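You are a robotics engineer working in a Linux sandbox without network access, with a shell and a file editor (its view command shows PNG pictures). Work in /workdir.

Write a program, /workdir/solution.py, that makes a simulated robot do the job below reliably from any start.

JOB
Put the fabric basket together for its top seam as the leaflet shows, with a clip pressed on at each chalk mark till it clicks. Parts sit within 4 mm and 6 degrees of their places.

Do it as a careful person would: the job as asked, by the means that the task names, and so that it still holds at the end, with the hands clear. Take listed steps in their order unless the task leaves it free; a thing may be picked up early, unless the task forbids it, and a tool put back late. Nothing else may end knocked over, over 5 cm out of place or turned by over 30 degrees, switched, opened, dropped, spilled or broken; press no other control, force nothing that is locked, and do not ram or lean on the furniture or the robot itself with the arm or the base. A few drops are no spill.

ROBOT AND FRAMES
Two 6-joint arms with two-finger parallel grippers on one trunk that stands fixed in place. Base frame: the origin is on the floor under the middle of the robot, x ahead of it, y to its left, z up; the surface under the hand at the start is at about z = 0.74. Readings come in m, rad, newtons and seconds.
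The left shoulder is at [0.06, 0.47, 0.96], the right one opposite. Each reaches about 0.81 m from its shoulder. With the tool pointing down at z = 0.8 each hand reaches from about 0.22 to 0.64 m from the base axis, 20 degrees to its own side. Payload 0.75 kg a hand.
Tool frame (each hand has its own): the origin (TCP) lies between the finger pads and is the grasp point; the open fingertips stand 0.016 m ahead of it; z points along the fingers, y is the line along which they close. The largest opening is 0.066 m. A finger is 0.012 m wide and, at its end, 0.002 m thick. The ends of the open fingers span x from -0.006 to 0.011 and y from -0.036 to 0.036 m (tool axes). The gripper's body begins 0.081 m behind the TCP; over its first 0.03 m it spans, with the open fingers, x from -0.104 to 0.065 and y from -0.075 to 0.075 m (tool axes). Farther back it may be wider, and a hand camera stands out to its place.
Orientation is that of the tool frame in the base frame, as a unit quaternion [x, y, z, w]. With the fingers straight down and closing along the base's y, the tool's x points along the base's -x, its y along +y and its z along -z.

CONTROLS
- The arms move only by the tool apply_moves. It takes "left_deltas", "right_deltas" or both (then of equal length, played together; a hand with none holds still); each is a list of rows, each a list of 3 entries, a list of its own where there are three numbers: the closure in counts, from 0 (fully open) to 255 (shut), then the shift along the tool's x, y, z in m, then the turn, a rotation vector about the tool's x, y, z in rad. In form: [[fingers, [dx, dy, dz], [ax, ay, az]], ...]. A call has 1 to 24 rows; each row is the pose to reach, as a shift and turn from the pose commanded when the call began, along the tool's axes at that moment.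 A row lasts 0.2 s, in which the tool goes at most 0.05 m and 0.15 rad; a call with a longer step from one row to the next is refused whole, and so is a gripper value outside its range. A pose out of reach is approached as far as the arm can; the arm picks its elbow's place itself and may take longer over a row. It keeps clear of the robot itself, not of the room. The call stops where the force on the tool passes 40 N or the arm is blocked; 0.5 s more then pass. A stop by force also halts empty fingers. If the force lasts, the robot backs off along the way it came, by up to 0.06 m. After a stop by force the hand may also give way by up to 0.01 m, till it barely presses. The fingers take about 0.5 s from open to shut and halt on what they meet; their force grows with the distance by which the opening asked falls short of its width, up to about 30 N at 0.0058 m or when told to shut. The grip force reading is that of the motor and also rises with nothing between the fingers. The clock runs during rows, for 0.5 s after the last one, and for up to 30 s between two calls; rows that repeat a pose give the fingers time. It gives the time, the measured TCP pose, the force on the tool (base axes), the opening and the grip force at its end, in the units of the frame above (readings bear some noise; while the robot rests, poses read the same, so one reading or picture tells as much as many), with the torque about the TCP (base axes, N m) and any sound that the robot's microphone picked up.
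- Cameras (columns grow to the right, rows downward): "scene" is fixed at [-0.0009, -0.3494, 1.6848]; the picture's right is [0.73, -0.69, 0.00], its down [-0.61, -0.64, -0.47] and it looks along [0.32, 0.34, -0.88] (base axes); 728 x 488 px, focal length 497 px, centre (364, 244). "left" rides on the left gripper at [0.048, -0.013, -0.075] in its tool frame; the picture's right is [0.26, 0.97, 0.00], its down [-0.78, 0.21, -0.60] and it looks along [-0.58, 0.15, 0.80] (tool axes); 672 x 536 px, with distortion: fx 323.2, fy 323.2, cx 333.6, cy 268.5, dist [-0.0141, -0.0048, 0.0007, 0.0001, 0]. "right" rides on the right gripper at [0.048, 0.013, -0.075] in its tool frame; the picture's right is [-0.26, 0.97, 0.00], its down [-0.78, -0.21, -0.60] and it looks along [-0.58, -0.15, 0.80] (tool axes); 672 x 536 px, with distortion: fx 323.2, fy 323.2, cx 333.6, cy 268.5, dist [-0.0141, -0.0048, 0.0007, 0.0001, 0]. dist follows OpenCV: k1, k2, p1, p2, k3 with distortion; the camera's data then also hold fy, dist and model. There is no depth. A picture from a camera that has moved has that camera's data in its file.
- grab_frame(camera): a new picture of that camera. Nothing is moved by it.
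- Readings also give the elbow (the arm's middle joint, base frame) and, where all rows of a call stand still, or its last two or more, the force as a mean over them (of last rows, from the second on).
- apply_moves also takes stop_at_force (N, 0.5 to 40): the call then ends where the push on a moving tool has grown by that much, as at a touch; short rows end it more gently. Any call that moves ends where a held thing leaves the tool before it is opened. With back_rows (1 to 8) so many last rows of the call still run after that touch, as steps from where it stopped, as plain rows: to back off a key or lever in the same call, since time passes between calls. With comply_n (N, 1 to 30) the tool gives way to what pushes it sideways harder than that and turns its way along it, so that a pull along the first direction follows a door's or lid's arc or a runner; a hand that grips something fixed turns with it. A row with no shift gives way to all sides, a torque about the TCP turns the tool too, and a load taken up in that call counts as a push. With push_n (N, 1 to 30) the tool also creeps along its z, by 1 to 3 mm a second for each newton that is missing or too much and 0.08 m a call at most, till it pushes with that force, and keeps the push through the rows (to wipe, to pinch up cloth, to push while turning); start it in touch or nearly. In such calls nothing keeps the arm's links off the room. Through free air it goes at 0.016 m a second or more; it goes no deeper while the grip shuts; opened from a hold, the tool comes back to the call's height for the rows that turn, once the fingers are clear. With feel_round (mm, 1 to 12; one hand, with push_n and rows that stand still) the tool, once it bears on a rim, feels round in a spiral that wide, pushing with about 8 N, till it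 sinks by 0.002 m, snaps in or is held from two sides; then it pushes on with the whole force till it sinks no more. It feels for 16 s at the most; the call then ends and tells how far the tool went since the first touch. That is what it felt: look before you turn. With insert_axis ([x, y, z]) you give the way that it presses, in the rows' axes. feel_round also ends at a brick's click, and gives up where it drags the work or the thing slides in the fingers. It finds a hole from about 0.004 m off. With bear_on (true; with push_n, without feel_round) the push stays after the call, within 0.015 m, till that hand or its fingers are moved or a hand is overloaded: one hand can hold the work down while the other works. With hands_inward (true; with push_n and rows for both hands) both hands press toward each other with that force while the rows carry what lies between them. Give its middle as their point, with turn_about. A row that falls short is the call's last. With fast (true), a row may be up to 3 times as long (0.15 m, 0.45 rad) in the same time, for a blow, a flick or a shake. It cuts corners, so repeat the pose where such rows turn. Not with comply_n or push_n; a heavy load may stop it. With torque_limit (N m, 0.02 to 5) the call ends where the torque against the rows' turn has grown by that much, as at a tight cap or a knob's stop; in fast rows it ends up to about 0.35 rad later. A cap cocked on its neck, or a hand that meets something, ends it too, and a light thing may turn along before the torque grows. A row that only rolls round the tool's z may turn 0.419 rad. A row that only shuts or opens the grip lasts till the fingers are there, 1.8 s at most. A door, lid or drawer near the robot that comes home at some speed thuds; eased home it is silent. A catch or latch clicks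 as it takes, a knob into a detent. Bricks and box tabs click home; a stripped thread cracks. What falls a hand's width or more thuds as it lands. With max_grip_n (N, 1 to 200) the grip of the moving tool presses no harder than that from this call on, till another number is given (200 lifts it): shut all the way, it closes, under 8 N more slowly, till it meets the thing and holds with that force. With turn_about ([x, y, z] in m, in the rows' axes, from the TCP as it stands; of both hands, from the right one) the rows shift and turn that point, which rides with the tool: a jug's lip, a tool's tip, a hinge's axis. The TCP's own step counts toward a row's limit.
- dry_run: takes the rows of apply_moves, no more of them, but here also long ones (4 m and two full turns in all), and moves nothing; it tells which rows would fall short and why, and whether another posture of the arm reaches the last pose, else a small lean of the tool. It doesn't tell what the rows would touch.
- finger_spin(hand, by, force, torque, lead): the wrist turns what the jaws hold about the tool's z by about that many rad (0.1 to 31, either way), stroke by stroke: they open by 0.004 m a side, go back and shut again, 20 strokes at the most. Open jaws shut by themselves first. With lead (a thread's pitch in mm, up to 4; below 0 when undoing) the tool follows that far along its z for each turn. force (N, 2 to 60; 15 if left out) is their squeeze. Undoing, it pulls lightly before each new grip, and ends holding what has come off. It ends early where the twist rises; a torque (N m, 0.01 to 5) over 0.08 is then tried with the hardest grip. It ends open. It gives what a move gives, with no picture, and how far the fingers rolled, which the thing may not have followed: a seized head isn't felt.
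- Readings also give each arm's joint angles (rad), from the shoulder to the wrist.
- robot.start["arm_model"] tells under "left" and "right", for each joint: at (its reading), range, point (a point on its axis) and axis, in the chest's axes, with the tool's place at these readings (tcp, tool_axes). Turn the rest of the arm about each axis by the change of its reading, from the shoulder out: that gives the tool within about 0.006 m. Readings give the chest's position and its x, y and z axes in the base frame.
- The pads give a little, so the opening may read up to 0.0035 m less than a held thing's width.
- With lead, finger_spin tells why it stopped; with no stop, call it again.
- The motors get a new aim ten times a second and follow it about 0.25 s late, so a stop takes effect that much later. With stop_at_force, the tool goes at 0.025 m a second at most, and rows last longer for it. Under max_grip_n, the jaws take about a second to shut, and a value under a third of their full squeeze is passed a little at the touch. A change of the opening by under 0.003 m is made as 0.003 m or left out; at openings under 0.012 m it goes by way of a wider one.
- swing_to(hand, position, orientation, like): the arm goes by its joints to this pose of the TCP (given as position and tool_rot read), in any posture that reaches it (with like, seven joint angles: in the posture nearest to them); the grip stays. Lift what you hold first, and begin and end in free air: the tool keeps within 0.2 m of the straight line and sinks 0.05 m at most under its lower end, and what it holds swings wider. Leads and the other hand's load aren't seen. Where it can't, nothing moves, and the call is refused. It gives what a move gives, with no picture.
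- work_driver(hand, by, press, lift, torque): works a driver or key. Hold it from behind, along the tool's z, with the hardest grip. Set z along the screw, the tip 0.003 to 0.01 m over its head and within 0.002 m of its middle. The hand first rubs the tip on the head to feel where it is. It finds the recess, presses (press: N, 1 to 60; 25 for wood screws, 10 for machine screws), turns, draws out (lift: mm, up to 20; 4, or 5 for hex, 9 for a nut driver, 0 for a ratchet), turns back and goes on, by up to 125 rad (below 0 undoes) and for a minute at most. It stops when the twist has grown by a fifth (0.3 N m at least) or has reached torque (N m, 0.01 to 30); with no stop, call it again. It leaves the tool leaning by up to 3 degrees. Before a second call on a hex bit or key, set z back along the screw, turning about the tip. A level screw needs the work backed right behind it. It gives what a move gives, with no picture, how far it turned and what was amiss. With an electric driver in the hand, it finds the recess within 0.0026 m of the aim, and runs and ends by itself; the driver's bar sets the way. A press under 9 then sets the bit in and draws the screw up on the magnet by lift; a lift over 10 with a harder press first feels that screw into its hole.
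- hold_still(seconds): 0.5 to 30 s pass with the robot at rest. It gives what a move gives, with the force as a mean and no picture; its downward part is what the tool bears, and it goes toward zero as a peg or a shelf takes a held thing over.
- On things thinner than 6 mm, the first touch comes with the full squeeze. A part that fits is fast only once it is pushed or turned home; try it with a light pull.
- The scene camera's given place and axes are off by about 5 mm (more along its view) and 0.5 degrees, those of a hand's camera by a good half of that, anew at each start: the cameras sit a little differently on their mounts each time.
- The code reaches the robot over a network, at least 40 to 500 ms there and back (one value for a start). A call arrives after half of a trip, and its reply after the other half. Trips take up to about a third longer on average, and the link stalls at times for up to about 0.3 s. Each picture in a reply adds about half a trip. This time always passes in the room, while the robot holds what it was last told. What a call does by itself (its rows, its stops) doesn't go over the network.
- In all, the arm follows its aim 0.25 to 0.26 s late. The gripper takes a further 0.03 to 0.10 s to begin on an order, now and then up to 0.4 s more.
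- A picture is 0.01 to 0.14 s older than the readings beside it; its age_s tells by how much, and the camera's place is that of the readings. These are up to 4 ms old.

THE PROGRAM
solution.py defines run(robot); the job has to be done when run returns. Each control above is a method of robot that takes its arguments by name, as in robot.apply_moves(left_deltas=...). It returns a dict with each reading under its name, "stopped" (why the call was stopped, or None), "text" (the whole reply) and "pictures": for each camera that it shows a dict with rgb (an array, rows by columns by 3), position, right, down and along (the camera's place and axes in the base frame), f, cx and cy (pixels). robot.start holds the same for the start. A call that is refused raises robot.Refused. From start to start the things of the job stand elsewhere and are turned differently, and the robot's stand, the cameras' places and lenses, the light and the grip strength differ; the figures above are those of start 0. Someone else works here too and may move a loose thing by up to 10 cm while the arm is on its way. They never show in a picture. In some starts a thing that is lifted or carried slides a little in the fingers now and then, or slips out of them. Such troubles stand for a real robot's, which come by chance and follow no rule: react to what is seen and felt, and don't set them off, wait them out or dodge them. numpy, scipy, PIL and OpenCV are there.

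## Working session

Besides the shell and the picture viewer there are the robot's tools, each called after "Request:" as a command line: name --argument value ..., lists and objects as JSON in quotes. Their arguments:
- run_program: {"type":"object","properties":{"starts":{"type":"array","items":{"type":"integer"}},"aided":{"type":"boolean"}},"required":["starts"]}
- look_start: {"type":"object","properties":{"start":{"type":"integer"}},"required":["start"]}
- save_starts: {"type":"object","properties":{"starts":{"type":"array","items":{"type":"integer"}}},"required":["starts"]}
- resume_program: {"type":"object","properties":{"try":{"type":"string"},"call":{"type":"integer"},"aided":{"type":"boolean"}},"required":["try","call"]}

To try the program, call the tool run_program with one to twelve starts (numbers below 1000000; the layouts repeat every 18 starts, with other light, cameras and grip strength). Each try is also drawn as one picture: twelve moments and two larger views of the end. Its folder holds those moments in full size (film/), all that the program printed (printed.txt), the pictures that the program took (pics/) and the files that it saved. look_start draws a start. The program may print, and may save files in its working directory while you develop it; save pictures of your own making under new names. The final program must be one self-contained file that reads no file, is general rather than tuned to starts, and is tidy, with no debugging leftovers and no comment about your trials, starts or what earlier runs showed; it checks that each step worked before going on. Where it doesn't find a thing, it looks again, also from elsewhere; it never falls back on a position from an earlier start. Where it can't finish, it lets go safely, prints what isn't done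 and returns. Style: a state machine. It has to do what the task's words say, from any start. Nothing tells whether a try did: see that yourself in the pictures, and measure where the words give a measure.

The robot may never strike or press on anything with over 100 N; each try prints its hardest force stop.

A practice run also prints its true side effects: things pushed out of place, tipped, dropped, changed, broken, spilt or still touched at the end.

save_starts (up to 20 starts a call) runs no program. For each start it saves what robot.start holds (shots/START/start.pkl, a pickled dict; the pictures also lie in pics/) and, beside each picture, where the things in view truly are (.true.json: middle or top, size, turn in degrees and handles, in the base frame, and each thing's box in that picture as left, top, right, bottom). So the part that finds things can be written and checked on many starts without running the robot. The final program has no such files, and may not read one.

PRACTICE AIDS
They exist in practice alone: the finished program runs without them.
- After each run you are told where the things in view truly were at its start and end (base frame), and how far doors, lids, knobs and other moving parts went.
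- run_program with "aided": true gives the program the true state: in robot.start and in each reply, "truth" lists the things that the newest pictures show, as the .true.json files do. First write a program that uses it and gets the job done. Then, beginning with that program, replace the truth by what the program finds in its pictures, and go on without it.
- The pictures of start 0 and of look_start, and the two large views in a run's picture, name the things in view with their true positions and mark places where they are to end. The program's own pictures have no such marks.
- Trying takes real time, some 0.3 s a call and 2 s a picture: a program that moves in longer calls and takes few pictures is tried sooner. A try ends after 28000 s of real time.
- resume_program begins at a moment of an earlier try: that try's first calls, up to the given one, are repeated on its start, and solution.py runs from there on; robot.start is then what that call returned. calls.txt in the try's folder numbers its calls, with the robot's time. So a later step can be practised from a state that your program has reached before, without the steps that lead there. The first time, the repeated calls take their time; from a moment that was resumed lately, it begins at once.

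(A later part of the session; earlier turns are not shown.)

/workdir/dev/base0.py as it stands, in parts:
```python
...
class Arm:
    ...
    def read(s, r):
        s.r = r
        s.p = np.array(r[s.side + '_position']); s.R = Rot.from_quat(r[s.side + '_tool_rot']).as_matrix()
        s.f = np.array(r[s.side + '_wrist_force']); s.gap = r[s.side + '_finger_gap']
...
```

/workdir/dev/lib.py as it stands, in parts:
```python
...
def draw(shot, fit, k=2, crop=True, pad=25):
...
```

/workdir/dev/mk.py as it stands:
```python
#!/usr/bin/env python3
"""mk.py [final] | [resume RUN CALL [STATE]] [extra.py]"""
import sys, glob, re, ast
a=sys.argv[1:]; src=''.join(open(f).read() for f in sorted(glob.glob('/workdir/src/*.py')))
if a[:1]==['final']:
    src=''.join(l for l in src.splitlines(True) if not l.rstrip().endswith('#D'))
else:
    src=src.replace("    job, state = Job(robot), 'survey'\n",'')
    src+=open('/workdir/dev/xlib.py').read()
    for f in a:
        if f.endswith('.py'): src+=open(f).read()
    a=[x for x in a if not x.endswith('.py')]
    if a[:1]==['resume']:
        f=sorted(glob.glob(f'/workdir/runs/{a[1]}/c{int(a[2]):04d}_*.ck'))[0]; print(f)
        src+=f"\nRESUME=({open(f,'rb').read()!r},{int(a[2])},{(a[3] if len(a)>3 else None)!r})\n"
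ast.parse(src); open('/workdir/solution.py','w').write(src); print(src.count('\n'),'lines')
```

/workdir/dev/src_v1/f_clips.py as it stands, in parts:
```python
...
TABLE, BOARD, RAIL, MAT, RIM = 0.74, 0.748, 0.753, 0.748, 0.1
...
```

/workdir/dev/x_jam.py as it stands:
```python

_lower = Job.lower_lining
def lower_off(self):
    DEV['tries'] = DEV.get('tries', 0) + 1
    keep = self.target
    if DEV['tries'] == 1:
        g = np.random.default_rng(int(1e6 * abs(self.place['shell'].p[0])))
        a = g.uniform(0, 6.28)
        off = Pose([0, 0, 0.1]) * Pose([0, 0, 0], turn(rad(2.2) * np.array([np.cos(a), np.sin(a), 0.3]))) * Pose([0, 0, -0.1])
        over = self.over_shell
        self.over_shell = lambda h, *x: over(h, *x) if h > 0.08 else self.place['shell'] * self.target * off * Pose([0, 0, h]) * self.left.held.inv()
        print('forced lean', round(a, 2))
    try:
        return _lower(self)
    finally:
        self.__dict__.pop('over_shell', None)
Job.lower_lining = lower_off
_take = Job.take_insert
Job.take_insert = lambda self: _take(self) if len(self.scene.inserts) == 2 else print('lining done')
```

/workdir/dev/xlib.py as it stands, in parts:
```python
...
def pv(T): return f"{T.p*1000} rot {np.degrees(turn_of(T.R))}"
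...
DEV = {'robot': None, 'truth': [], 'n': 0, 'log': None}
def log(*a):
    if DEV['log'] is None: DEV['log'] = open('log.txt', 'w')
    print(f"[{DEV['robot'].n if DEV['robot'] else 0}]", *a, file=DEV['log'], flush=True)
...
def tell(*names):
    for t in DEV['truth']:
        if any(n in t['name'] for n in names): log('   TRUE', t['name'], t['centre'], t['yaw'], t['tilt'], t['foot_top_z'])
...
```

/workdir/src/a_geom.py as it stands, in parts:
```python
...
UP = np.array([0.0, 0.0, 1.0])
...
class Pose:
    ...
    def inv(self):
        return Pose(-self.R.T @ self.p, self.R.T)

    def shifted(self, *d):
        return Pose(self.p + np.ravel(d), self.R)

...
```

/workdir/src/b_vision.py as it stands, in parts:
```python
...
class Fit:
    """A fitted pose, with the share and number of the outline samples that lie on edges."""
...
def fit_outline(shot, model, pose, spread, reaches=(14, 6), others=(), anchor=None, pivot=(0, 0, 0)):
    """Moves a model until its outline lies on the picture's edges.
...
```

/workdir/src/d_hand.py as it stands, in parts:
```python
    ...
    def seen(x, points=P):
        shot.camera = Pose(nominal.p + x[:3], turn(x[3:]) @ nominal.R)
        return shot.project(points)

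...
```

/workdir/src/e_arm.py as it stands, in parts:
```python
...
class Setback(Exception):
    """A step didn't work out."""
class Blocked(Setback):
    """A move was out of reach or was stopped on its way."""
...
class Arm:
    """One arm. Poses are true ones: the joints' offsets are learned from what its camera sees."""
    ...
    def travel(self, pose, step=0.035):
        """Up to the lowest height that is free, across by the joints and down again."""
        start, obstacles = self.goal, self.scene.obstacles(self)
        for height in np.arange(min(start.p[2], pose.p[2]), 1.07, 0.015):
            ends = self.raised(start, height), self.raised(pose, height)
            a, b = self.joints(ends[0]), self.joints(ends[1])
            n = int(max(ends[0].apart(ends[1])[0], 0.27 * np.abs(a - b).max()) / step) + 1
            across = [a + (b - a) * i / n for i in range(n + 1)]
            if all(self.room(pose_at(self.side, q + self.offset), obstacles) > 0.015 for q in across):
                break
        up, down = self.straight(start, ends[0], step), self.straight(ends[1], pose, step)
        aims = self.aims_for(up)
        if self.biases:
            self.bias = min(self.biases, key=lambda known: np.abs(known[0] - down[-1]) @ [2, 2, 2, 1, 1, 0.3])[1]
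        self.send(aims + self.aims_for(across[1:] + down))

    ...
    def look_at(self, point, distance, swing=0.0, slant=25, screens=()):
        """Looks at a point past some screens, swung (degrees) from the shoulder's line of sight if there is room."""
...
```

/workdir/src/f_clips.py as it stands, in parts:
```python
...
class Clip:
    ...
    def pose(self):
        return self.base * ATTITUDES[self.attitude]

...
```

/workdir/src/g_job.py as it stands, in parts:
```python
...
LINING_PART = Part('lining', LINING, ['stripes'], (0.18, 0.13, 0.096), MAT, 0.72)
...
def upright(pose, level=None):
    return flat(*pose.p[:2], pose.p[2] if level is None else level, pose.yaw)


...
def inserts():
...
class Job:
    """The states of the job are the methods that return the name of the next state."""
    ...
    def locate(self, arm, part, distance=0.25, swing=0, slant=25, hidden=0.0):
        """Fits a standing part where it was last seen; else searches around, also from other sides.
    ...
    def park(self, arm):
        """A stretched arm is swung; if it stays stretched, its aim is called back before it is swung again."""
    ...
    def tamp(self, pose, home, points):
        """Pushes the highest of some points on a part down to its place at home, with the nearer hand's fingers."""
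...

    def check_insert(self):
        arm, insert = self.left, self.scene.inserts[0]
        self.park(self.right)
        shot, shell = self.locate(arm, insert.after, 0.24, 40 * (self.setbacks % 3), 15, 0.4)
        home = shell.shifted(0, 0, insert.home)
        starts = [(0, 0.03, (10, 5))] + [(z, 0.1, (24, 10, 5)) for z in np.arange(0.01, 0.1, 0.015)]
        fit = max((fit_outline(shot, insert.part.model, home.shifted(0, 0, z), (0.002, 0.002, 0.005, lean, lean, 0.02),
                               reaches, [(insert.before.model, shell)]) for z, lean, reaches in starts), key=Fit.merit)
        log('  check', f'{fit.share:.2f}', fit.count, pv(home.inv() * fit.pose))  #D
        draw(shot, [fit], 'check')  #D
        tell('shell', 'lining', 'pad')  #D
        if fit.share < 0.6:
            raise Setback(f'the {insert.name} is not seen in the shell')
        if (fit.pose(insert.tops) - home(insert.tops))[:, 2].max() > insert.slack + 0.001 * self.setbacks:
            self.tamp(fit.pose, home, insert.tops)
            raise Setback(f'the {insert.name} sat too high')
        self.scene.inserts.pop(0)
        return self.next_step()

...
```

```bash
cd /workdir; for d in runs/073_*; do echo "== $d"; sed -n '/STATE lower_lining/,$p' $d/log.txt | grep -v "mount\|stroke" | cut -c1-150 | head -32; done
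```

```text
== runs/073_start6367
[38] STATE lower_lining t=83
[39]       sink [ 0.22  0.51 -0.99] [-0.84 -3.98 -1.97] [ 1.2 -1.8  2.4]
[40]       sink [ 0.41 -0.04 -0.26] [-0.11 -6.75 -8.77] [-4.3  5.7 -0.3]
[42]       sink [ 0.51 -0.34 -0.82] [ 0.64 -4.84 -2.79] [ 1.1 -2.3  3.1]
[45] STATE check_insert t=97
[47]   locate shell 0 0.90 272 [452.28  58.13 739.89] yaw 83.0 lean [ 0.26 -0.23]
[47]   check 0.99 84 [-0.06 -0.05 -0.6 ] rot [-0.03  0.25 -0.15]
[47]    TRUE basket shell [0.445, 0.052, 0.79] -97.0 0 [0.74, 0.84]
[47]    TRUE striped lining [0.445, 0.053, 0.792] -97.0 0 [0.744, 0.84]
[47]    TRUE base pad [0.373, 0.385, 0.765] -96.0 0 [0.748, 0.782]
[47] STATE take_insert t=100
== runs/073_start7287
[38] STATE lower_lining t=90
[39]       sink [ 0.23 -0.42  1.49] [-1.08  2.88 -0.77] [ 0.9 -1.1  2.2]
[40]       sink [-0.32  0.28  0.88] [ 1.1   2.58 -3.05] [-5.   5.5 -0.7]
[42]       sink [ 0.16 -0.24  1.93] [-0.94  4.63 -1.32] [ 1.  -0.5  3. ]
[45] STATE check_insert t=104
[47]   locate shell 0 1.00 205 [442.74  74.68 739.73] yaw 83.2 lean [0.01 0.19]
[47]   check 0.97 83 [ 0.28 -0.13 -0.37] rot [-0.08 -0.05 -0.02]
[47]    TRUE basket shell [0.436, 0.061, 0.79] -98.0 0 [0.74, 0.84]
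[47]    TRUE striped lining [0.436, 0.061, 0.792] 82.0 0 [0.744, 0.84]
[47]    TRUE base pad [0.317, 0.342, 0.765] 108.0 0 [0.748, 0.782]
[47] STATE take_insert t=107
== runs/073_start8046
[39] STATE lower_lining t=79
[40]       sink [-0.58 -3.53  6.28] [-11.07 -11.8   -4.53] [ 1.  -2.2  9. ]
[40] SETBACK in lower_lining: it does not go in
[40] STATE recover t=82
[41] STATE put_insert t=83
[43]   in hand 0.94 64 [14.63 -0.89 -6.8 ] rot [ -0.54 -10.97   0.11]
[43]   mouth 0.88 69 [ 0.84 -1.75 -0.  ] rot [ 0.    0.01 -1.15]
[47]   in hand 0.91 63 [-0.53  0.9  -0.62] rot [ 0.47  0.1  -0.14]
[47]   mouth 1.00 70 [-0.19  1.81  0.14] rot [0.03 0.03 0.17]
[47]    miss [  0.41  -0.97 107.17] rot [ 0.44 -0.04 -0.1 ] [  1.05   0.39 107.17]
[47]    TRUE basket shell [0.434, 0.065, 0.79] -93.0 0 [0.74, 0.84]
[47]    TRUE striped lining [0.436, 0.066, 0.892] -93.0 1 [0.843, 0.941]
[47]    TRUE base pad [0.321, 0.39, 0.765] -99.0 0 [0.748, 0.782]
[47] STATE lower_lining t=93
[48]       sink [ 0.56 -0.04  0.  ] [ 1.4   1.37 -2.6 ] [ 0.9 -1.7  2. ]
[49]       sink [-0.22 -0.95  0.37] [-2.46 -0.2  -1.35] [ 0.6 -1.   2.2]
[51]       sink [ 0.32 -0.85  0.28] [1.41 1.65 0.48] [ 0.2 -2.   2. ]
[54] STATE check_insert t=105
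[56]   locate shell 0 0.94 284 [436.99  61.19 739.96] yaw 86.5 lean [ 0.08 -0.15]
[56]   check 0.93 70 [-0.13  0.92 -0.56] rot [ 0.56 -0.09 -0.01]
[56]    TRUE basket shell [0.434, 0.065, 0.79] -93.0 0 [0.74, 0.84]
[56]    TRUE striped lining [0.434, 0.064, 0.792] -93.0 0 [0.744, 0.84]
[56]    TRUE base pad [0.321, 0.39, 0.765] -99.0 0 [0.748, 0.782]
[56] STATE take_insert t=108
== runs/073_start8084
[39] STATE lower_lining t=79
[40]       sink [-0.11 -0.21  1.33] [-0.76  2.65 -0.42] [ 1.3 -2.5  4.3]
[41]       sink [-0.28 -0.13  1.24] [ 0.22  2.14 -0.61] [-5.6  6.3 -1. ]
[43]       sink [ 0.14 -1.79  0.92] [-1.58  0.8   5.69] [ 1.5 -2.1  2.3]
[46] STATE check_insert t=91
[48]   locate shell 0 0.85 176 [471.15  27.98 739.88] yaw -73.5 lean [-0.09 -0.26]
[48]   check 0.98 118 [ 0.48  1.4  -0.83] rot [ 0.78 -0.37 -0.18]
[48]    TRUE basket shell [0.479, 0.038, 0.79] -72.0 0 [0.74, 0.84]
[48]    TRUE striped lining [0.479, 0.038, 0.792] 108.0 0 [0.744, 0.84]
[48]    TRUE base pad [0.379, 0.324, 0.765] -88.0 0 [0.748, 0.782]
[48] STATE take_insert t=93
== runs/073_start8122
[54] STATE lower_lining t=114
[55]       sink [0.65 0.6  0.75] [-1.74 -3.21  3.39] [ 0.7 -0.3  2.2]
[56]       sink [ 0.66 -0.93  1.54] [ 6.34 -0.78  1.09] [ 4.8 -4.8 -0.1]
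[58]    ## stopped in row 8 (left hand): the force on the tool changed by as much as was asked; the commanded pose now lies on the row's line, as far 
[61] STATE check_insert t=129
[63]   locate shell 0 0.54 170 [489.41  72.12 739.89] yaw -75.6 lean [-0.31 -0.27]
[63]   check 0.88 78 [ 0.06  0.41 47.81] rot [1.23 0.34 0.08]
[63]    TRUE basket shell [0.494, 0.077, 0.79] -75.0 0 [0.74, 0.84]
[63]    TRUE striped lining [0.494, 0.077, 0.84] -75.0 2 [0.79, 0.89]
[63]    TRUE base pad [0.421, 0.373, 0.765] -93.0 0 [0.748, 0.782]
[66]    ## stopped in row 3 (left hand): the force on the tool changed by as much as was asked; the commanded pose now lies on the row's line, as far 
[66]       tamp left 15 [ 2.27  1.87 55.01] [ 7.7 -6.8  1.5]
[68] SETBACK in check_insert: the lining sat too high
[68] STATE recover t=142
[69] STATE check_insert t=144
[71]   locate shell 0 0.55 170 [489.6   72.13 739.97] yaw -75.6 lean [-0.38 -0.27]
[71]   check 0.91 77 [ 0.09  0.37 47.8 ] rot [1.21 0.34 0.12]
[71]    TRUE basket shell [0.494, 0.077, 0.79] -75.0 0 [0.74, 0.84]
[71]    TRUE striped lining [0.494, 0.077, 0.84] -75.0 2 [0.79, 0.89]
[71]    TRUE base pad [0.421, 0.373, 0.765] -93.0 0 [0.748, 0.782]
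[74]    ## stopped in row 4 (left hand): the force on the tool changed by as much as was asked; the commanded pose now lies on the row's line, as far 
[74]       tamp left 15 [-0.44  0.01 57.16] [ 6.6 -5.4  0.8]
[76] SETBACK in check_insert: the lining sat too high
[76] STATE recover t=156
[77] STATE check_insert t=158
[79]   locate shell 0 0.39 99 [488.86  70.99 740.18] yaw -75.6 lean [-0.07 -0.06]
[79]   check 0.91 91 [ 1.29  0.93 46.68] rot [ 1.54 -0.74 -0.02]
[79]    TRUE basket shell [0.494, 0.077, 0.79] -75.0 0 [0.74, 0.84]
[79]    TRUE striped lining [0.494, 0.077, 0.84] -75.0 2 [0.79, 0.89]
[79]    TRUE base pad [0.421, 0.373, 0.765] -93.0 0 [0.748, 0.782]
[82]       tamp left 15 [3.27 3.84 2.81] [-2.8  2.2  2.7]
[84] SETBACK in check_insert: the lining sat too high
== runs/073_start8141
[44] STATE lower_lining t=95
[45]       sink [0.01 1.35 1.29] [ 1.95 -9.46 -5.68] [ 2.2 -0.3  1.4]
[46]       sink [-0.3   0.19  0.59] [ 2.56 -6.78 -2.32] [ 0.4 -0.4  1.8]
[48]       sink [ 2.4  -2.09  4.71] [ -6.4  -14.82  -0.62] [ 1.1 -1.4  7. ]
[51] STATE check_insert t=111
[53]   locate shell 0 0.09 18 [442.38  79.05 739.17] yaw 84.2 lean [ 0.32 -0.15]
[55]   locate shell 1 0.43 167 [444.39  80.6  740.45] yaw 84.4 lean [-0.94 -0.08]
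[57]   locate shell 2 0.25 47 [442.73  79.81 740.17] yaw 84.3 lean [ 0.28 -0.13]
[59]   locate shell 3 0.29 75 [457.09  94.27 735.59] yaw 84.2 lean [0.19 0.07]
[61]   locate shell 4 0.32 105 [472.81 101.35 735.87] yaw 174.0 lean [ 2.05 -0.32]
[63]   locate shell 5 0.53 173 [440.93  81.17 744.85] yaw 84.1 lean [ 1.04 -0.23]
[65]   locate shell 6 0.18 41 [435.87  81.48 741.23] yaw 84.3 lean [-0.14  0.04]
[67]   locate shell 7 0.54 165 [438.49  79.1  736.73] yaw 84.2 lean [1.45 0.04]
[67] SETBACK in check_insert: the shell is not found
[67] STATE recover t=146
[67] STATE check_insert t=146
[70]   locate shell 0 0.14 25 [442.25  79.61 739.92] yaw 84.3 lean [ 0.34 -0.17]
[72]   locate shell 1 0.53 202 [443.49  81.72 740.75] yaw 84.3 lean [-0.86 -0.43]
[74]   locate shell 2 0.12 28 [428.01  88.72 741.65] yaw 84.4 lean [-0.15  0.19]
[76]   locate shell 3 0.37 112 [425.67  96.81 740.35] yaw 84.3 lean [-0.33  0.13]
[78]   locate shell 4 0.17 48 [413.91  94.38 740.96] yaw 84.3 lean [-0.13 -0.27]
[82]   locate shell 5 0.36 96 [449.94  64.38 728.79] yaw 84.5 lean [0.23 0.  ]
[84]   locate shell 6 0.23 45 [439.84  64.94 739.66] yaw 84.3 lean [-0.02  0.01]
[86]   locate shell 7 0.32 98 [436.78  60.82 741.72] yaw 84.3 lean [ 0.11 -0.02]
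[86] SETBACK in check_insert: the shell is not found
[86] STATE recover t=193
[86] STATE check_insert t=193
[89]   locate shell 0 0.21 61 [439.75  57.32 741.27] yaw 84.6 lean [ 0.08 -0.15]
[91]   locate shell 1 0.21 64 [439.38  64.67 741.59] yaw 83.9 lean [-0.12  0.07]
[94]   locate shell 2 0.30 116 [472.97  67.71 757.68] yaw 84.2 lean [0.38 0.33]
[96]   locate shell 3 0.51 166 [444.39  81.67 738.75] yaw 84.3 lean [-0.89 -0.2 ]
[98]   locate shell 4 0.10 22 [436.58  72.91 738.17] yaw 85.9 lean [ 0.02 -0.12]
== runs/073_start8160
[43] STATE lower_lining t=90
[44]       sink [ 0.1   0.73 -0.46] [ 3.22 -5.05 -2.4 ] [ 0.7 -1.1  2.8]
[45]       sink [-0.8   0.48 -1.66] [-0.71 -2.86 -1.54] [-2.6  2.   0.6]
[47]       sink [-0.21  0.03  1.1 ] [-1.24  0.67  0.42] [ 1.  -0.2  2.7]
[50] STATE check_insert t=104
[52]   locate shell 0 0.92 283 [493.68  72.27 739.78] yaw -89.7 lean [0.27 0.03]
[52]   check 0.99 88 [ 0.22  0.1  -0.36] rot [ 0.04 -0.06 -0.12]
[52]    TRUE basket shell [0.505, 0.08, 0.79] -89.0 0 [0.74, 0.84]
[52]    TRUE striped lining [0.505, 0.079, 0.792] -89.0 0 [0.744, 0.84]
[52]    TRUE base pad [0.415, 0.32, 0.765] -88.0 0 [0.748, 0.782]
[52] STATE take_insert t=106
== runs/073_start8217
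[41] STATE lower_lining t=82
[42]       sink [-1.15 -1.11 -1.33] [-5.56  0.65 -3.25] [ 2.9 -3.   2.6]
[43]       sink [-0.79 -0.69  1.52] [-5.37 -3.73 -6.13] [-7.4  6.3 -1.1]
[45]       sink [ 0.33 -1.38  1.26] [-3.89  1.7  -2.98] [ 1.6 -0.8  2.9]
[48] STATE check_insert t=95
[50]   locate shell 0 0.99 310 [464.02  27.8  740.26] yaw 64.3 lean [ 0.12 -0.14]
[50]   check 0.94 73 [ 0.04  1.16 -0.25] rot [0.74 0.01 0.04]
[50]    TRUE basket shell [0.463, 0.028, 0.79] -115.0 0 [0.74, 0.84]
[50]    TRUE striped lining [0.463, 0.028, 0.792] 65.0 0 [0.744, 0.84]
[50]    TRUE base pad [0.369, 0.329, 0.765] -95.0 0 [0.748, 0.782]
[50] STATE take_insert t=98
```

```bash
cd /workdir && grep -n "np.arange(min(start" src/e_arm.py && sed -n '/def check_insert/,/return self.next_step()/p' src/g_job.py && python3 - <<'E'
import re
p='src/e_arm.py'; s=open(p).read()
old="        for height in np.arange(min(start.p[2], pose.p[2]), 1.07, 0.015):"
new="        for height in np.arange(min(start.p[2], pose.p[2], 1.06), 1.07, 0.015):"
assert old in s; open(p,'w').write(s.replace(old,new))
p='src/g_job.py'; s=open(p).read()
a=s.index("    def check_insert(self):"); b=s.index("        self.scene.inserts.pop(0)")
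new='''    def see_insert(self, shot, shell):
        """Fits the insert at any level in the shell, and tells how far it stands above its place."""
        insert = self.scene.inserts[0]
        home = shell.shifted(0, 0, insert.home)
        starts = [(0, 0.03, (10, 5))] + [(z, 0.1, (24, 10, 5)) for z in np.arange(0.01, 0.1, 0.015)]
        fit = max((fit_outline(shot, insert.part.model, home.shifted(0, 0, z), (0.002, 0.002, 0.005, lean, lean, 0.02),
                               reaches, [(insert.before.model, shell)]) for z, lean, reaches in starts), key=Fit.merit)
        log('  check', f'{fit.share:.2f}', fit.count, pv(home.inv() * fit.pose))  #D
        draw(shot, [fit], 'check')  #D
        tell('shell', 'lining', 'pad')  #D
        return fit, (fit.pose(insert.tops) - home(insert.tops))[:, 2].max()

    def check_insert(self):
        """A lining that stands far out hides the shell, so it is first looked for where the shell was last seen."""
        arm, insert, swing = self.left, self.scene.inserts[0], 40 * (self.setbacks % 3)
        self.park(self.right)
        shell, far_out = upright(self.place['shell'], TABLE), False
        if insert.part is LINING_PART:
            fit, high = self.see_insert(arm.look_at(shell(0.05 * UP), 0.24, swing, 15), shell)
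            far_out = fit.share > 0.7 and fit.count > 30 and high > 0.02
        if not far_out:
            shot, shell = self.locate(arm, insert.after, 0.24, swing, 15, 0.4)
            fit, high = self.see_insert(shot, shell)
        if fit.share < 0.6:
            raise Setback(f'the {insert.name} is not seen in the shell')
        if high > insert.slack + 0.001 * self.setbacks:
            self.tamp(fit.pose, shell.shifted(0, 0, insert.home), insert.tops)
            raise Setback(f'the {insert.name} sat too high')
'''
open(p,'w').write(s[:a]+new+s[b:])
E
grep -n "np.arange(" src/e_arm.py src/g_job.py src/f_clips.py | cut -c1-170; cat > dev/x_lin.py <<'E'

_take = Job.take_insert
Job.take_insert = lambda self: _take(self) if len(self.scene.inserts) == 2 else print('lining done')
E
python3 dev/mk.py resume 073_start8141 51 dev/x_lin.py
```

```text
174:        for height in np.arange(min(start.p[2], pose.p[2]), 1.07, 0.015):
    def check_insert(self):
        arm, insert = self.left, self.scene.inserts[0]
        self.park(self.right)
        shot, shell = self.locate(arm, insert.after, 0.24, 40 * (self.setbacks % 3), 15, 0.4)
        home = shell.shifted(0, 0, insert.home)
        starts = [(0, 0.03, (10, 5))] + [(z, 0.1, (24, 10, 5)) for z in np.arange(0.01, 0.1, 0.015)]
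        fit = max((fit_outline(shot, insert.part.model, home.shifted(0, 0, z), (0.002, 0.002, 0.005, lean, lean, 0.02),
                               reaches, [(insert.before.model, shell)]) for z, lean, reaches in starts), key=Fit.merit)
        log('  check', f'{fit.share:.2f}', fit.count, pv(home.inv() * fit.pose))  #D
        draw(shot, [fit], 'check')  #D
        tell('shell', 'lining', 'pad')  #D
        if fit.share < 0.6:
            raise Setback(f'the {insert.name} is not seen in the shell')
        if (fit.pose(insert.tops) - home(insert.tops))[:, 2].max() > insert.slack + 0.001 * self.setbacks:
            self.tamp(fit.pose, home, insert.tops)
            raise Setback(f'the {insert.name} sat too high')
        self.scene.inserts.pop(0)
        return self.next_step()
src/e_arm.py:165:        options = (high.shifted(inward * d) for d in np.arange(0, 0.2, 0.005))
src/e_arm.py:174:        for height in np.arange(min(start.p[2], pose.p[2], 1.06), 1.07, 0.015):
src/g_job.py:240:            wide = max((fit_with(3, a, (30, 12, 5)) for a in np.arange(-4, 5) * 0.09), key=lambda f: f.merit(0.5))
src/g_job.py:390:        height = self.lowest(self.over_shell, np.arange(0.006, 0.1, 0.001))
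src/g_job.py:407:        height = self.lowest(self.over_shell, np.arange(0.009, 0.1, 0.001))
src/g_job.py:439:        starts = [(0, 0.03, (10, 5))] + [(z, 0.1, (24, 10, 5)) for z in np.arange(0.01, 0.1, 0.015)]
src/g_job.py:474:        xs = np.arange(max(0.42, rack.p[0] - 0.07), 0.515, 0.005)
src/g_job.py:615:                 for more in np.arange(0, 0.25, 0.01))
src/g_job.py:673:        depth = self.lowest(lambda d: self.over_gap(0, -d, tilt=0), np.arange(RIM - sheet.level - 0.002, 0, -0.001))
src/g_job.py:759:        table = product(np.arange(-0.15, 0.06, 0.025), (0.19, 0.22, 0.25, -0.185, -0.22, -0.26, -0.3), [0])
src/g_job.py:761:                 for y in np.arange(-0.1, 0.13, 0.02)]
src/g_job.py:779:            poses = [flat(*places[place], yaw) * ATTITUDES[STAGES[stage][0]] for yaw in rad(np.arange(0, 360, 15))]
src/f_clips.py:49:             for yaw in rad(np.arange(0, 360 if name in ('on its side', 'on a leg') else 180, 15))]
src/f_clips.py:70:    poses = [Clip(clip.attitude, clip.base * flat(0, 0, 0, a)).pose for a in rad(np.arange(-swing, swing + 1, 3))]
/workdir/runs/073_start8141/c0051_check_insert.ck
2351 lines
```

Request:
resume_program --try "073_start8141" --call 51 --aided true

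```text
start 8141: the program ran to its end; ended at 136 s after 13 calls; force stops 0; side effects: none; picture: runs/074_start8141/film.png
truly, at the start (base frame, m): basket shell middle [0.488, 0.072, 0.79], turned -96.0 degrees; striped lining middle [0.579, 0.353, 0.796], turned -70.0 degrees; base pad middle [0.415, 0.352, 0.765], turned -89.0 degrees; long stiffener middle [0.623, -0.148, 0.794], turned -90.0 degrees; short stiffener middle [0.622, -0.3, 0.777], turned -90.0 degrees; basket handle middle [0.519, -0.138, 0.8], turned -90.0 degrees; long stiffener middle [0.573, -0.148, 0.794], turned -90.0 degrees; short stiffener middle [0.572, -0.3, 0.777], turned -90.0 degrees; basket handle middle [0.519, -0.282, 0.8], turned -90.0 degrees; binding clip middle [0.419, -0.041, 0.749], turned -8.0 degrees; binding clip middle [0.415, -0.158, 0.764], turned 161.0 degrees; binding clip middle [0.459, -0.24, 0.769], turned -90.0 degrees; binding clip middle [0.4, -0.346, 0.764], turned 162.0 degrees; binding clip middle [0.344, -0.044, 0.756], turned -108.0 degrees; binding clip middle [0.339, -0.182, 0.756], turned 92.0 degrees; binding clip middle [0.38, -0.206, 0.764], turned -1.0 degrees
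truly, at the end (base frame, m): basket shell middle [0.436, 0.077, 0.79], turned -97.0 degrees; striped lining middle [0.436, 0.077, 0.792], turned -97.0 degrees; base pad middle [0.415, 0.352, 0.765], turned -89.0 degrees; long stiffener middle [0.623, -0.148, 0.794], turned -90.0 degrees; short stiffener middle [0.622, -0.3, 0.777], turned -90.0 degrees; basket handle middle [0.519, -0.138, 0.8], turned -90.0 degrees; long stiffener middle [0.573, -0.148, 0.794], turned -90.0 degrees; short stiffener middle [0.572, -0.3, 0.777], turned -90.0 degrees; basket handle middle [0.519, -0.282, 0.8], turned -90.0 degrees; binding clip middle [0.419, -0.041, 0.749], turned -8.0 degrees; binding clip middle [0.415, -0.158, 0.764], turned 161.0 degrees; binding clip middle [0.459, -0.24, 0.769], turned -90.0 degrees; binding clip middle [0.4, -0.346, 0.764], turned 162.0 degrees; binding clip middle [0.344, -0.044, 0.756], turned -108.0 degrees; binding clip middle [0.339, -0.182, 0.756], turned 92.0 degrees; binding clip middle [0.38, -0.206, 0.764], turned -1.0 degrees
Setback in check_insert: the lining sat too high
lining done
```

```bash
cd /workdir; grep -v "mount\|stroke" runs/074_*/log.txt | cut -c1-160 | head -60
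```

```text
[51] STATE check_insert t=111
[53]   check 0.88 101 [-2.15 -3.14 54.51] rot [-1.58  0.61  0.31]
[53]    TRUE basket shell [0.436, 0.077, 0.79] -97.0 0 [0.74, 0.84]
[53]    TRUE striped lining [0.435, 0.076, 0.847] -97.0 2 [0.796, 0.897]
[53]    TRUE base pad [0.415, 0.352, 0.765] -89.0 0 [0.748, 0.782]
[56]       tamp left 15 [ 0.51 -0.41  1.3 ] [ 2.5 -1.6  2.8]
[58] SETBACK in check_insert: the lining sat too high
[58] STATE recover t=127
[60] STATE check_insert t=130
[62]   check 0.76 89 [-0.15 -2.44  0.76] rot [ 0.06 -0.14  0.37]
[62]    TRUE basket shell [0.436, 0.077, 0.79] -97.0 0 [0.74, 0.84]
[62]    TRUE striped lining [0.436, 0.077, 0.792] -97.0 0 [0.744, 0.84]
[62]    TRUE base pad [0.415, 0.352, 0.765] -89.0 0 [0.748, 0.782]
[64]   locate shell 0 0.85 157 [442.46  79.97 740.74] yaw 84.4 lean [ 0.19 -0.29]
[64]   check 0.93 69 [ 0.68 -0.18 -0.67] rot [ 0.15 -0.12  0.19]
[64]    TRUE basket shell [0.436, 0.077, 0.79] -97.0 0 [0.74, 0.84]
[64]    TRUE striped lining [0.436, 0.077, 0.792] -97.0 0 [0.744, 0.84]
[64]    TRUE base pad [0.415, 0.352, 0.765] -89.0 0 [0.748, 0.782]
[64] STATE take_insert t=135
```

```bash
cd /workdir && python3 - <<'E'
p='src/g_job.py'; s=open(p).read()
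old="xs = np.arange(max(0.42, rack.p[0] - 0.07), 0.515, 0.005)"
assert old in s; open(p,'w').write(s.replace(old,"xs = np.arange(np.clip(rack.p[0] - 0.07, 0.42, 0.51), 0.515, 0.005)"))
E
cat dev/x_jam.py > dev/x_jam2.py; cat >> dev/x_jam2.py <<'E'
_sink = Arm.sink
def sink_block(self, *poses, step=0.002, **o):
    _sink(self, *poses, step=step, **o)
    if step == 0.003 and DEV.get('tries') == 1: raise Blocked('forced')
Arm.sink = sink_block
E
python3 dev/mk.py dev/x_jam2.py
```

```text
2370 lines
```

Request:
run_program --starts '[8122,8141,8008,8103]' --aided true

```text
start 8122: the program ran to its end; ended at 140 s after 64 calls; force stops 0; side effects: none; picture: runs/075_start8122/film.png
truly, at the start (base frame, m): basket shell middle [0.496, 0.076, 0.79], turned -76.0 degrees; striped lining middle [0.571, 0.364, 0.796], turned -93.0 degrees; base pad middle [0.421, 0.373, 0.765], turned -93.0 degrees; long stiffener middle [0.623, -0.148, 0.794], turned -90.0 degrees; short stiffener middle [0.622, -0.3, 0.777], turned -90.0 degrees; basket handle middle [0.519, -0.138, 0.8], turned -90.0 degrees; long stiffener middle [0.573, -0.148, 0.794], turned -90.0 degrees; short stiffener middle [0.572, -0.3, 0.777], turned -90.0 degrees; basket handle middle [0.519, -0.282, 0.8], turned -90.0 degrees; binding clip middle [0.46, -0.078, 0.764], turned -126.0 degrees; binding clip middle [0.459, -0.18, 0.769], turned -90.0 degrees; binding clip middle [0.459, -0.24, 0.769], turned -90.0 degrees; binding clip middle [0.439, -0.27, 0.764], turned -6.0 degrees; binding clip middle [0.333, -0.074, 0.756], turned -166.0 degrees; binding clip middle [0.419, -0.15, 0.764], turned 92.0 degrees; binding clip middle [0.376, -0.198, 0.764], turned -93.0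 degrees
truly, at the end (base frame, m): basket shell middle [0.496, 0.075, 0.79], turned -74.0 degrees; striped lining middle [0.497, 0.074, 0.792], turned -74.0 degrees; base pad middle [0.421, 0.373, 0.765], turned -93.0 degrees; long stiffener middle [0.623, -0.148, 0.794], turned -90.0 degrees; short stiffener middle [0.622, -0.3, 0.777], turned -90.0 degrees; basket handle middle [0.519, -0.138, 0.8], turned -90.0 degrees; long stiffener middle [0.573, -0.148, 0.794], turned -90.0 degrees; short stiffener middle [0.572, -0.3, 0.777], turned -90.0 degrees; basket handle middle [0.519, -0.282, 0.8], turned -90.0 degrees; binding clip middle [0.46, -0.078, 0.764], turned -126.0 degrees; binding clip middle [0.459, -0.18, 0.769], turned -90.0 degrees; binding clip middle [0.333, -0.074, 0.756], turned -166.0 degrees; binding clip middle [0.419, -0.15, 0.764], turned 92.0 degrees; binding clip middle [0.376, -0.198, 0.764], turned -93.0 degrees; binding clip middle [0.382, -0.271, 0.764], turned -58.0 degrees; basket parts board middle [0.507, -0.21, 0.756], turned -90.0 degrees
forced lean 2.25
Setback in check_insert: the lining sat too high
lining done

start 8141: the program ran to its end; ended at 126 s after 60 calls; force stops 0; side effects: none; picture: runs/075_start8141/film.png
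truly, at the start (base frame, m): basket shell middle [0.488, 0.072, 0.79], turned -96.0 degrees; striped lining middle [0.579, 0.353, 0.796], turned -70.0 degrees; base pad middle [0.415, 0.352, 0.765], turned -89.0 degrees; long stiffener middle [0.623, -0.148, 0.794], turned -90.0 degrees; short stiffener middle [0.622, -0.3, 0.777], turned -90.0 degrees; basket handle middle [0.519, -0.138, 0.8], turned -90.0 degrees; long stiffener middle [0.573, -0.148, 0.794], turned -90.0 degrees; short stiffener middle [0.572, -0.3, 0.777], turned -90.0 degrees; basket handle middle [0.519, -0.282, 0.8], turned -90.0 degrees; binding clip middle [0.419, -0.041, 0.749], turned -8.0 degrees; binding clip middle [0.415, -0.158, 0.764], turned 161.0 degrees; binding clip middle [0.459, -0.24, 0.769], turned -90.0 degrees; binding clip middle [0.4, -0.346, 0.764], turned 162.0 degrees; binding clip middle [0.344, -0.044, 0.756], turned -108.0 degrees; binding clip middle [0.339, -0.182, 0.756], turned 92.0 degrees; binding clip middle [0.38, -0.206, 0.764], turned -1.0 degrees
truly, at the end (base frame, m): basket shell middle [0.489, 0.072, 0.79], turned -96.0 degrees; striped lining middle [0.489, 0.071, 0.792], turned -96.0 degrees; base pad middle [0.415, 0.352, 0.765], turned -89.0 degrees; long stiffener middle [0.623, -0.148, 0.794], turned -90.0 degrees; short stiffener middle [0.622, -0.3, 0.777], turned -90.0 degrees; basket handle middle [0.519, -0.138, 0.8], turned -90.0 degrees; long stiffener middle [0.573, -0.148, 0.794], turned -90.0 degrees; short stiffener middle [0.572, -0.3, 0.777], turned -90.0 degrees; basket handle middle [0.519, -0.282, 0.8], turned -90.0 degrees; binding clip middle [0.419, -0.041, 0.749], turned -8.0 degrees; binding clip middle [0.415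, -0.158, 0.764], turned 161.0 degrees; binding clip middle [0.459, -0.24, 0.769], turned -90.0 degrees; binding clip middle [0.4, -0.346, 0.764], turned 162.0 degrees; binding clip middle [0.344, -0.044, 0.756], turned -108.0 degrees; binding clip middle [0.339, -0.182, 0.756], turned 92.0 degrees; binding clip middle [0.38, -0.206, 0.764], turned -1.0 degrees
forced lean 0.24
Setback in check_insert: the lining sat too high
lining done

start 8008: the program ran to its end; ended at 97 s after 54 calls; force stops 0; side effects: none; picture: runs/075_start8008/film.png
truly, at the start (base frame, m): basket shell middle [0.485, 0.013, 0.79], turned -77.0 degrees; striped lining middle [0.531, 0.32, 0.796], turned -90.0 degrees; base pad middle [0.366, 0.41, 0.765], turned -67.0 degrees; long stiffener middle [0.573, -0.198, 0.794], turned -90.0 degrees; short stiffener middle [0.572, -0.35, 0.777], turned -90.0 degrees; basket handle middle [0.469, -0.188, 0.8], turned -90.0 degrees; long stiffener middle [0.523, -0.198, 0.794], turned -90.0 degrees; short stiffener middle [0.522, -0.35, 0.777], turned -90.0 degrees; basket handle middle [0.469, -0.332, 0.8], turned -90.0 degrees; binding clip middle [0.431, -0.179, 0.764], turned 59.0 degrees; binding clip middle [0.379, -0.242, 0.764], turned 93.0 degrees; binding clip middle [0.409, -0.29, 0.769], turned -90.0 degrees; binding clip middle [0.409, -0.35, 0.769], turned -90.0 degrees; binding clip middle [0.304, -0.037, 0.749], turned -170.0 degrees; binding clip middle [0.324, -0.259, 0.764], turned 151.0 degrees; binding clip middle [0.316, -0.326, 0.764], turned 172.0 degrees
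truly, at the end (base frame, m): basket shell middle [0.484, 0.013, 0.79], turned -76.0 degrees; striped lining middle [0.484, 0.013, 0.792], turned -76.0 degrees; base pad middle [0.366, 0.41, 0.765], turned -67.0 degrees; long stiffener middle [0.573, -0.198, 0.794], turned -90.0 degrees; short stiffener middle [0.572, -0.35, 0.777], turned -90.0 degrees; basket handle middle [0.469, -0.188, 0.8], turned -90.0 degrees; long stiffener middle [0.523, -0.198, 0.794], turned -90.0 degrees; short stiffener middle [0.522, -0.35, 0.777], turned -90.0 degrees; basket handle middle [0.469, -0.332, 0.8], turned -90.0 degrees; binding clip middle [0.431, -0.179, 0.764], turned 59.0 degrees; binding clip middle [0.379, -0.242, 0.764], turned 93.0 degrees; binding clip middle [0.409, -0.29, 0.769], turned -90.0 degrees; binding clip middle [0.409, -0.35, 0.769], turned -90.0 degrees; binding clip middle [0.304, -0.037, 0.749], turned -170.0 degrees; binding clip middle [0.324, -0.259, 0.764], turned 151.0 degrees; binding clip middle [0.316, -0.326, 0.764], turned 172.0 degrees
forced lean 3.74
lining done

start 8103: the program ran to its end; ended at 125 s after 64 calls; force stops 0; side effects: none; picture: runs/075_start8103/film.png
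truly, at the start (base frame, m): basket shell middle [0.44, 0.083, 0.79], turned -84.0 degrees; striped lining middle [0.49, 0.365, 0.796], turned -94.0 degrees; base pad middle [0.301, 0.312, 0.765], turned -103.0 degrees; long stiffener middle [0.523, -0.148, 0.794], turned -90.0 degrees; short stiffener middle [0.522, -0.3, 0.777], turned -90.0 degrees; basket handle middle [0.419, -0.138, 0.8], turned -90.0 degrees; long stiffener middle [0.473, -0.148, 0.794], turned -90.0 degrees; short stiffener middle [0.472, -0.3, 0.777], turned -90.0 degrees; basket handle middle [0.419, -0.282, 0.8], turned -90.0 degrees; binding clip middle [0.433, -0.039, 0.747], turned -86.0 degrees; binding clip middle [0.376, -0.163, 0.764], turned 92.0 degrees; binding clip middle [0.359, -0.24, 0.769], turned -90.0 degrees; binding clip middle [0.393, -0.305, 0.764], turned -20.0 degrees; binding clip middle [0.296, -0.015, 0.747], turned 164.0 degrees; binding clip middle [0.325, -0.196, 0.764], turned 14.0 degrees; binding clip middle [0.279, -0.213, 0.764], turned -127.0 degrees
truly, at the end (base frame, m): basket shell middle [0.442, 0.083, 0.79], turned -84.0 degrees; striped lining middle [0.442, 0.083, 0.792], turned -84.0 degrees; base pad middle [0.301, 0.312, 0.765], turned -103.0 degrees; long stiffener middle [0.523, -0.148, 0.794], turned -90.0 degrees; short stiffener middle [0.522, -0.3, 0.777], turned -90.0 degrees; basket handle middle [0.419, -0.138, 0.8], turned -90.0 degrees; long stiffener middle [0.473, -0.148, 0.794], turned -90.0 degrees; short stiffener middle [0.472, -0.3, 0.777], turned -90.0 degrees; basket handle middle [0.419, -0.282, 0.8], turned -90.0 degrees; binding clip middle [0.433, -0.039, 0.747], turned -86.0 degrees; binding clip middle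 [0.376, -0.163, 0.764], turned 92.0 degrees; binding clip middle [0.359, -0.24, 0.769], turned -90.0 degrees; binding clip middle [0.393, -0.305, 0.764], turned -20.0 degrees; binding clip middle [0.296, -0.015, 0.747], turned 164.0 degrees; binding clip middle [0.325, -0.196, 0.764], turned 14.0 degrees; binding clip middle [0.279, -0.213, 0.764], turned -127.0 degrees
forced lean 3.08
Setback in check_insert: the lining sat too high
lining done
```

```bash
cd /workdir; for d in runs/075_*; do echo "== $d"; sed -n '/STATE lower_lining/,$p' $d/log.txt | grep -v "mount\|stroke\|TRUE ba" | cut -c1-130 | head -30; done
```

```text
== runs/075_start8008
[42] STATE lower_lining t=80
[43]       sink [1.09 0.34 0.46] [-0.74 -1.7   2.46] [ 0.5 -0.5  1.7]
[44]       sink [1.19 0.53 0.36] [-4.64  1.46 -4.09] [ 0.3 -0.2  3.1]
[44]   BINDS forced
[45]   in hand 0.80 45 [-0.14 -0.42  0.66] rot [-0.23  0.14  0.02]
[47]       sink [ 0.13  0.22 -0.29] [-4.18 -2.4   4.81] [ 0.3 -0.2  2.4]
[50] STATE check_insert t=93
[52]   check 0.94 76 [ 0.89  1.77 -1.36] rot [-0.24 -0.28  0.61]
[52]    TRUE striped lining [0.484, 0.013, 0.792] -76.0 0 [0.744, 0.84]
[54]   locate shell 0 0.83 191 [471.21   5.31 739.78] yaw -76.9 lean [ 0.12 -0.3 ]
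[54]   check 0.87 80 [ 1.4   1.18 -1.44] rot [-0.14 -0.76 -0.26]
[54]    TRUE striped lining [0.484, 0.013, 0.792] -76.0 0 [0.744, 0.84]
[54] STATE take_insert t=97
== runs/075_start8103
[44] STATE lower_lining t=92
[45]       sink [ 1.42  1.64 -1.73] [2.68 0.08 0.26] [-0.2 -0.1  1.8]
[46]       sink [ 1.61  0.04 -1.46] [ 5.43 -2.78  0.82] [ 1.1 -0.7  5.2]
[46]   BINDS forced
[47]   in hand 0.75 21 [-0.22 -0.33  0.03] rot [-0.23 -0.16 -0.07]
[49]       sink [ 2.6  -0.46  5.8 ] [-14.65  -9.2    2.46] [ 2.4 -0.7  8.2]
[52] STATE check_insert t=104
[54]   check 0.91 85 [ 0.46  4.15 64.12] rot [2.73 0.12 0.4 ]
[54]    TRUE striped lining [0.441, 0.083, 0.856] -84.0 3 [0.805, 0.908]
[57]       tamp left 15 [ 0.91  1.09 -1.92] [ 1.  -1.2  3.2]
[59] SETBACK in check_insert: the lining sat too high
[59] STATE recover t=118
[60] STATE check_insert t=120
[62]   check 0.78 87 [1.48 2.73 1.79] rot [ 0.73 -1.95 -1.21]
[62]    TRUE striped lining [0.442, 0.083, 0.792] -84.0 0 [0.744, 0.84]
[64]   locate shell 0 0.97 181 [446.26  91.57 740.21] yaw -82.7 lean [1.01 0.19]
[64]   check 1.00 68 [-0.48  0.28 -0.32] rot [0.27 0.12 0.09]
[64]    TRUE striped lining [0.442, 0.083, 0.792] -84.0 0 [0.744, 0.84]
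[64] STATE take_insert t=124
== runs/075_start8122
[41] STATE lower_lining t=90
[42]       sink [ 0.89  0.18 -0.67] [ 1.23 -2.92  3.25] [ 0.5 -0.3  1.3]
[43]       sink [-0.22  1.17 -5.29] [ 9.42  4.08 -1.1 ] [ 8.5 -8.3 -0.4]
[43]   BINDS forced
[44]   in hand 0.95 20 [0.42 0.32 0.07] rot [-0.06 -0.36 -0.14]
[46]       sink [-0.18 -0.46  0.73] [5.46 0.01 5.97] [ 1.5 -0.3  2.6]
[49] STATE check_insert t=105
[51]   check 0.94 102 [ 2.39  1.11 34.44] rot [ 0.48 -1.5   1.09]
[51]    TRUE striped lining [0.495, 0.074, 0.828] -75.0 1 [0.777, 0.878]
[55]       tamp right 30 [-1.4   0.83 -0.02] [-0.4 -0.4  8.8]
[57] SETBACK in check_insert: the lining sat too high
[57] STATE recover t=126
[59] STATE check_insert t=129
[62]   check 0.94 72 [ 0.9   2.36 -0.84] rot [-0.31  0.02  1.09]
[62]    TRUE striped lining [0.497, 0.074, 0.792] -74.0 0 [0.744, 0.84]
[64]   locate shell 0 0.98 307 [491.97  69.62 739.59] yaw -74.8 lean [-0.4  -0.19]
[64]   check 0.96 74 [ 0.21 -0.29 -0.39] rot [-0.8   0.05  0.06]
[64]    TRUE striped lining [0.497, 0.074, 0.792] -74.0 0 [0.744, 0.84]
[64] STATE take_insert t=140
== runs/075_start8141
[40] STATE lower_lining t=86
[41]       sink [0.42 0.48 0.61] [ 2.74 -1.75  0.08] [ 1.1 -1.9  3.1]
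[42]       sink [-0.35  0.99 -2.29] [5.32 3.87 0.02] [ 7.9 -6.7 -1.1]
[42]   BINDS forced
[43]   in hand 0.87 20 [-0.01 -0.67  0.44] rot [-0.17  0.03 -0.14]
[45]       sink [ 1.51 -1.33  5.08] [ -5.88 -12.58   0.48] [ 2.3 -1.5  6.4]
[48] STATE check_insert t=102
[50]   check 0.87 74 [ 0.03 -2.99 56.77] rot [-2.08 -0.25  0.24]
[50]    TRUE striped lining [0.488, 0.071, 0.849] -96.0 2 [0.798, 0.9]
[53]       tamp left 30 [-0.47  1.39 -0.77] [ 1.1 -0.5  2.2]
[55] SETBACK in check_insert: the lining sat too high
[55] STATE recover t=118
[56] STATE check_insert t=119
[58]   check 0.91 68 [ 0.65 -0.64 -0.08] rot [ 0.74 -0.23  0.31]
[58]    TRUE striped lining [0.489, 0.071, 0.792] -96.0 0 [0.744, 0.84]
[60]   locate shell 0 0.94 287 [496.52  75.31 739.86] yaw 85.2 lean [-0.12 -0.03]
[60]   check 0.92 66 [ 0.4   0.58 -0.25] rot [ 0.41 -0.4   0.25]
[60]    TRUE striped lining [0.489, 0.071, 0.792] -96.0 0 [0.744, 0.84]
[60] STATE take_insert t=125
```

```bash
cd /workdir && python3 dev/mk.py final && cp solution.py keep/final_076.py && cp -r src keep/src_076 && diff keep/final_068.py solution.py; awk 'length>120' solution.py | wc -l; grep -c "log(\|draw(\|tell(\|#D" solution.py; python3 -m pyflakes solution.py 2>&1 | head; python3 dev/names.py 2>&1 | tail -5; python3 -c "
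c=[8308+19*i for i in range(12)]; print(c,[x%18 for x in c])"
```

```text
2214 lines
957c957
<         for height in np.arange(min(start.p[2], pose.p[2]), 1.07, 0.015):
---
>         for height in np.arange(min(start.p[2], pose.p[2], 1.06), 1.07, 0.015):
1475c1475
<         """Refits the basket in a picture from close above it."""
---
>         """Refits the basket in a picture from close above it, where the hand may hide most of its outline."""
1480c1480
<         if fit.share < 0.4 or fit.count < 15:
---
>         if fit.share < 0.4 or fit.count < (10 if self.setbacks else 15):
1593c1593,1596
<         """Once it is in the shell's mouth, the lining is held loosely, so that it can't jam."""
---
>         """Once it is in the shell's mouth, the lining is held loosely, which frees it if it binds.
> 
>         It is drawn back only from the rim: from deeper down it would take the shell along.
>         """
1596c1599,1603
<         arm.sink(self.over_shell(0.072), step=0.003)
---
>         try:
>             arm.sink(self.over_shell(0.072), step=0.003)
>         except Blocked as trouble:
>             if self.see_held(arm, arm.look(), (0.002, 0.0006, 0.02, 0.015), 0.75) > rad(4):
>                 raise Blocked('the lining has caught on the rim') from trouble
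1642,1645c1649,1651
<     def check_insert(self):
<         arm, insert = self.left, self.scene.inserts[0]
<         self.park(self.right)
<         shot, shell = self.locate(arm, insert.after, 0.24, 40 * (self.setbacks % 3), 15, 0.4)
---
>     def see_insert(self, shot, shell):
>         """Fits the insert at any level in the shell, and tells how far it stands above its place."""
>         insert = self.scene.inserts[0]
1649a1656,1668
>         return fit, (fit.pose(insert.tops) - home(insert.tops))[:, 2].max()
> 
>     def check_insert(self):
>         """A lining that stands far out hides the shell, so it is first looked for where the shell was last seen."""
>         arm, insert, swing = self.left, self.scene.inserts[0], 40 * (self.setbacks % 3)
>         self.park(self.right)
>         shell, far_out = upright(self.place['shell'], TABLE), False
>         if insert.part is LINING_PART:
>             fit, high = self.see_insert(arm.look_at(shell(0.05 * UP), 0.24, swing, 15), shell)
>             far_out = fit.share > 0.7 and fit.count > 30 and high > 0.02
>         if not far_out:
>             shot, shell = self.locate(arm, insert.after, 0.24, swing, 15, 0.4)
>             fit, high = self.see_insert(shot, shell)
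1652,1653c1671,1672
<         if (fit.pose(insert.tops) - home(insert.tops))[:, 2].max() > insert.slack + 0.001 * self.setbacks:
<             self.tamp(fit.pose, home, insert.tops)
---
>         if high > insert.slack + 0.001 * self.setbacks:
>             self.tamp(fit.pose, shell.shifted(0, 0, insert.home), insert.tops)
1666c1685
<         xs = np.arange(max(0.42, rack.p[0] - 0.07), 0.515, 0.005)
---
>         xs = np.arange(np.clip(rack.p[0] - 0.07, 0.42, 0.51), 0.515, 0.005)
0
8
python3.13: No module named pyflakes
unused run
unused __mul__
unused __call__
[8308, 8327, 8346, 8365, 8384, 8403, 8422, 8441, 8460, 8479, 8498, 8517] [10, 11, 12, 13, 14, 15, 16, 17, 0, 1, 2, 3]
```

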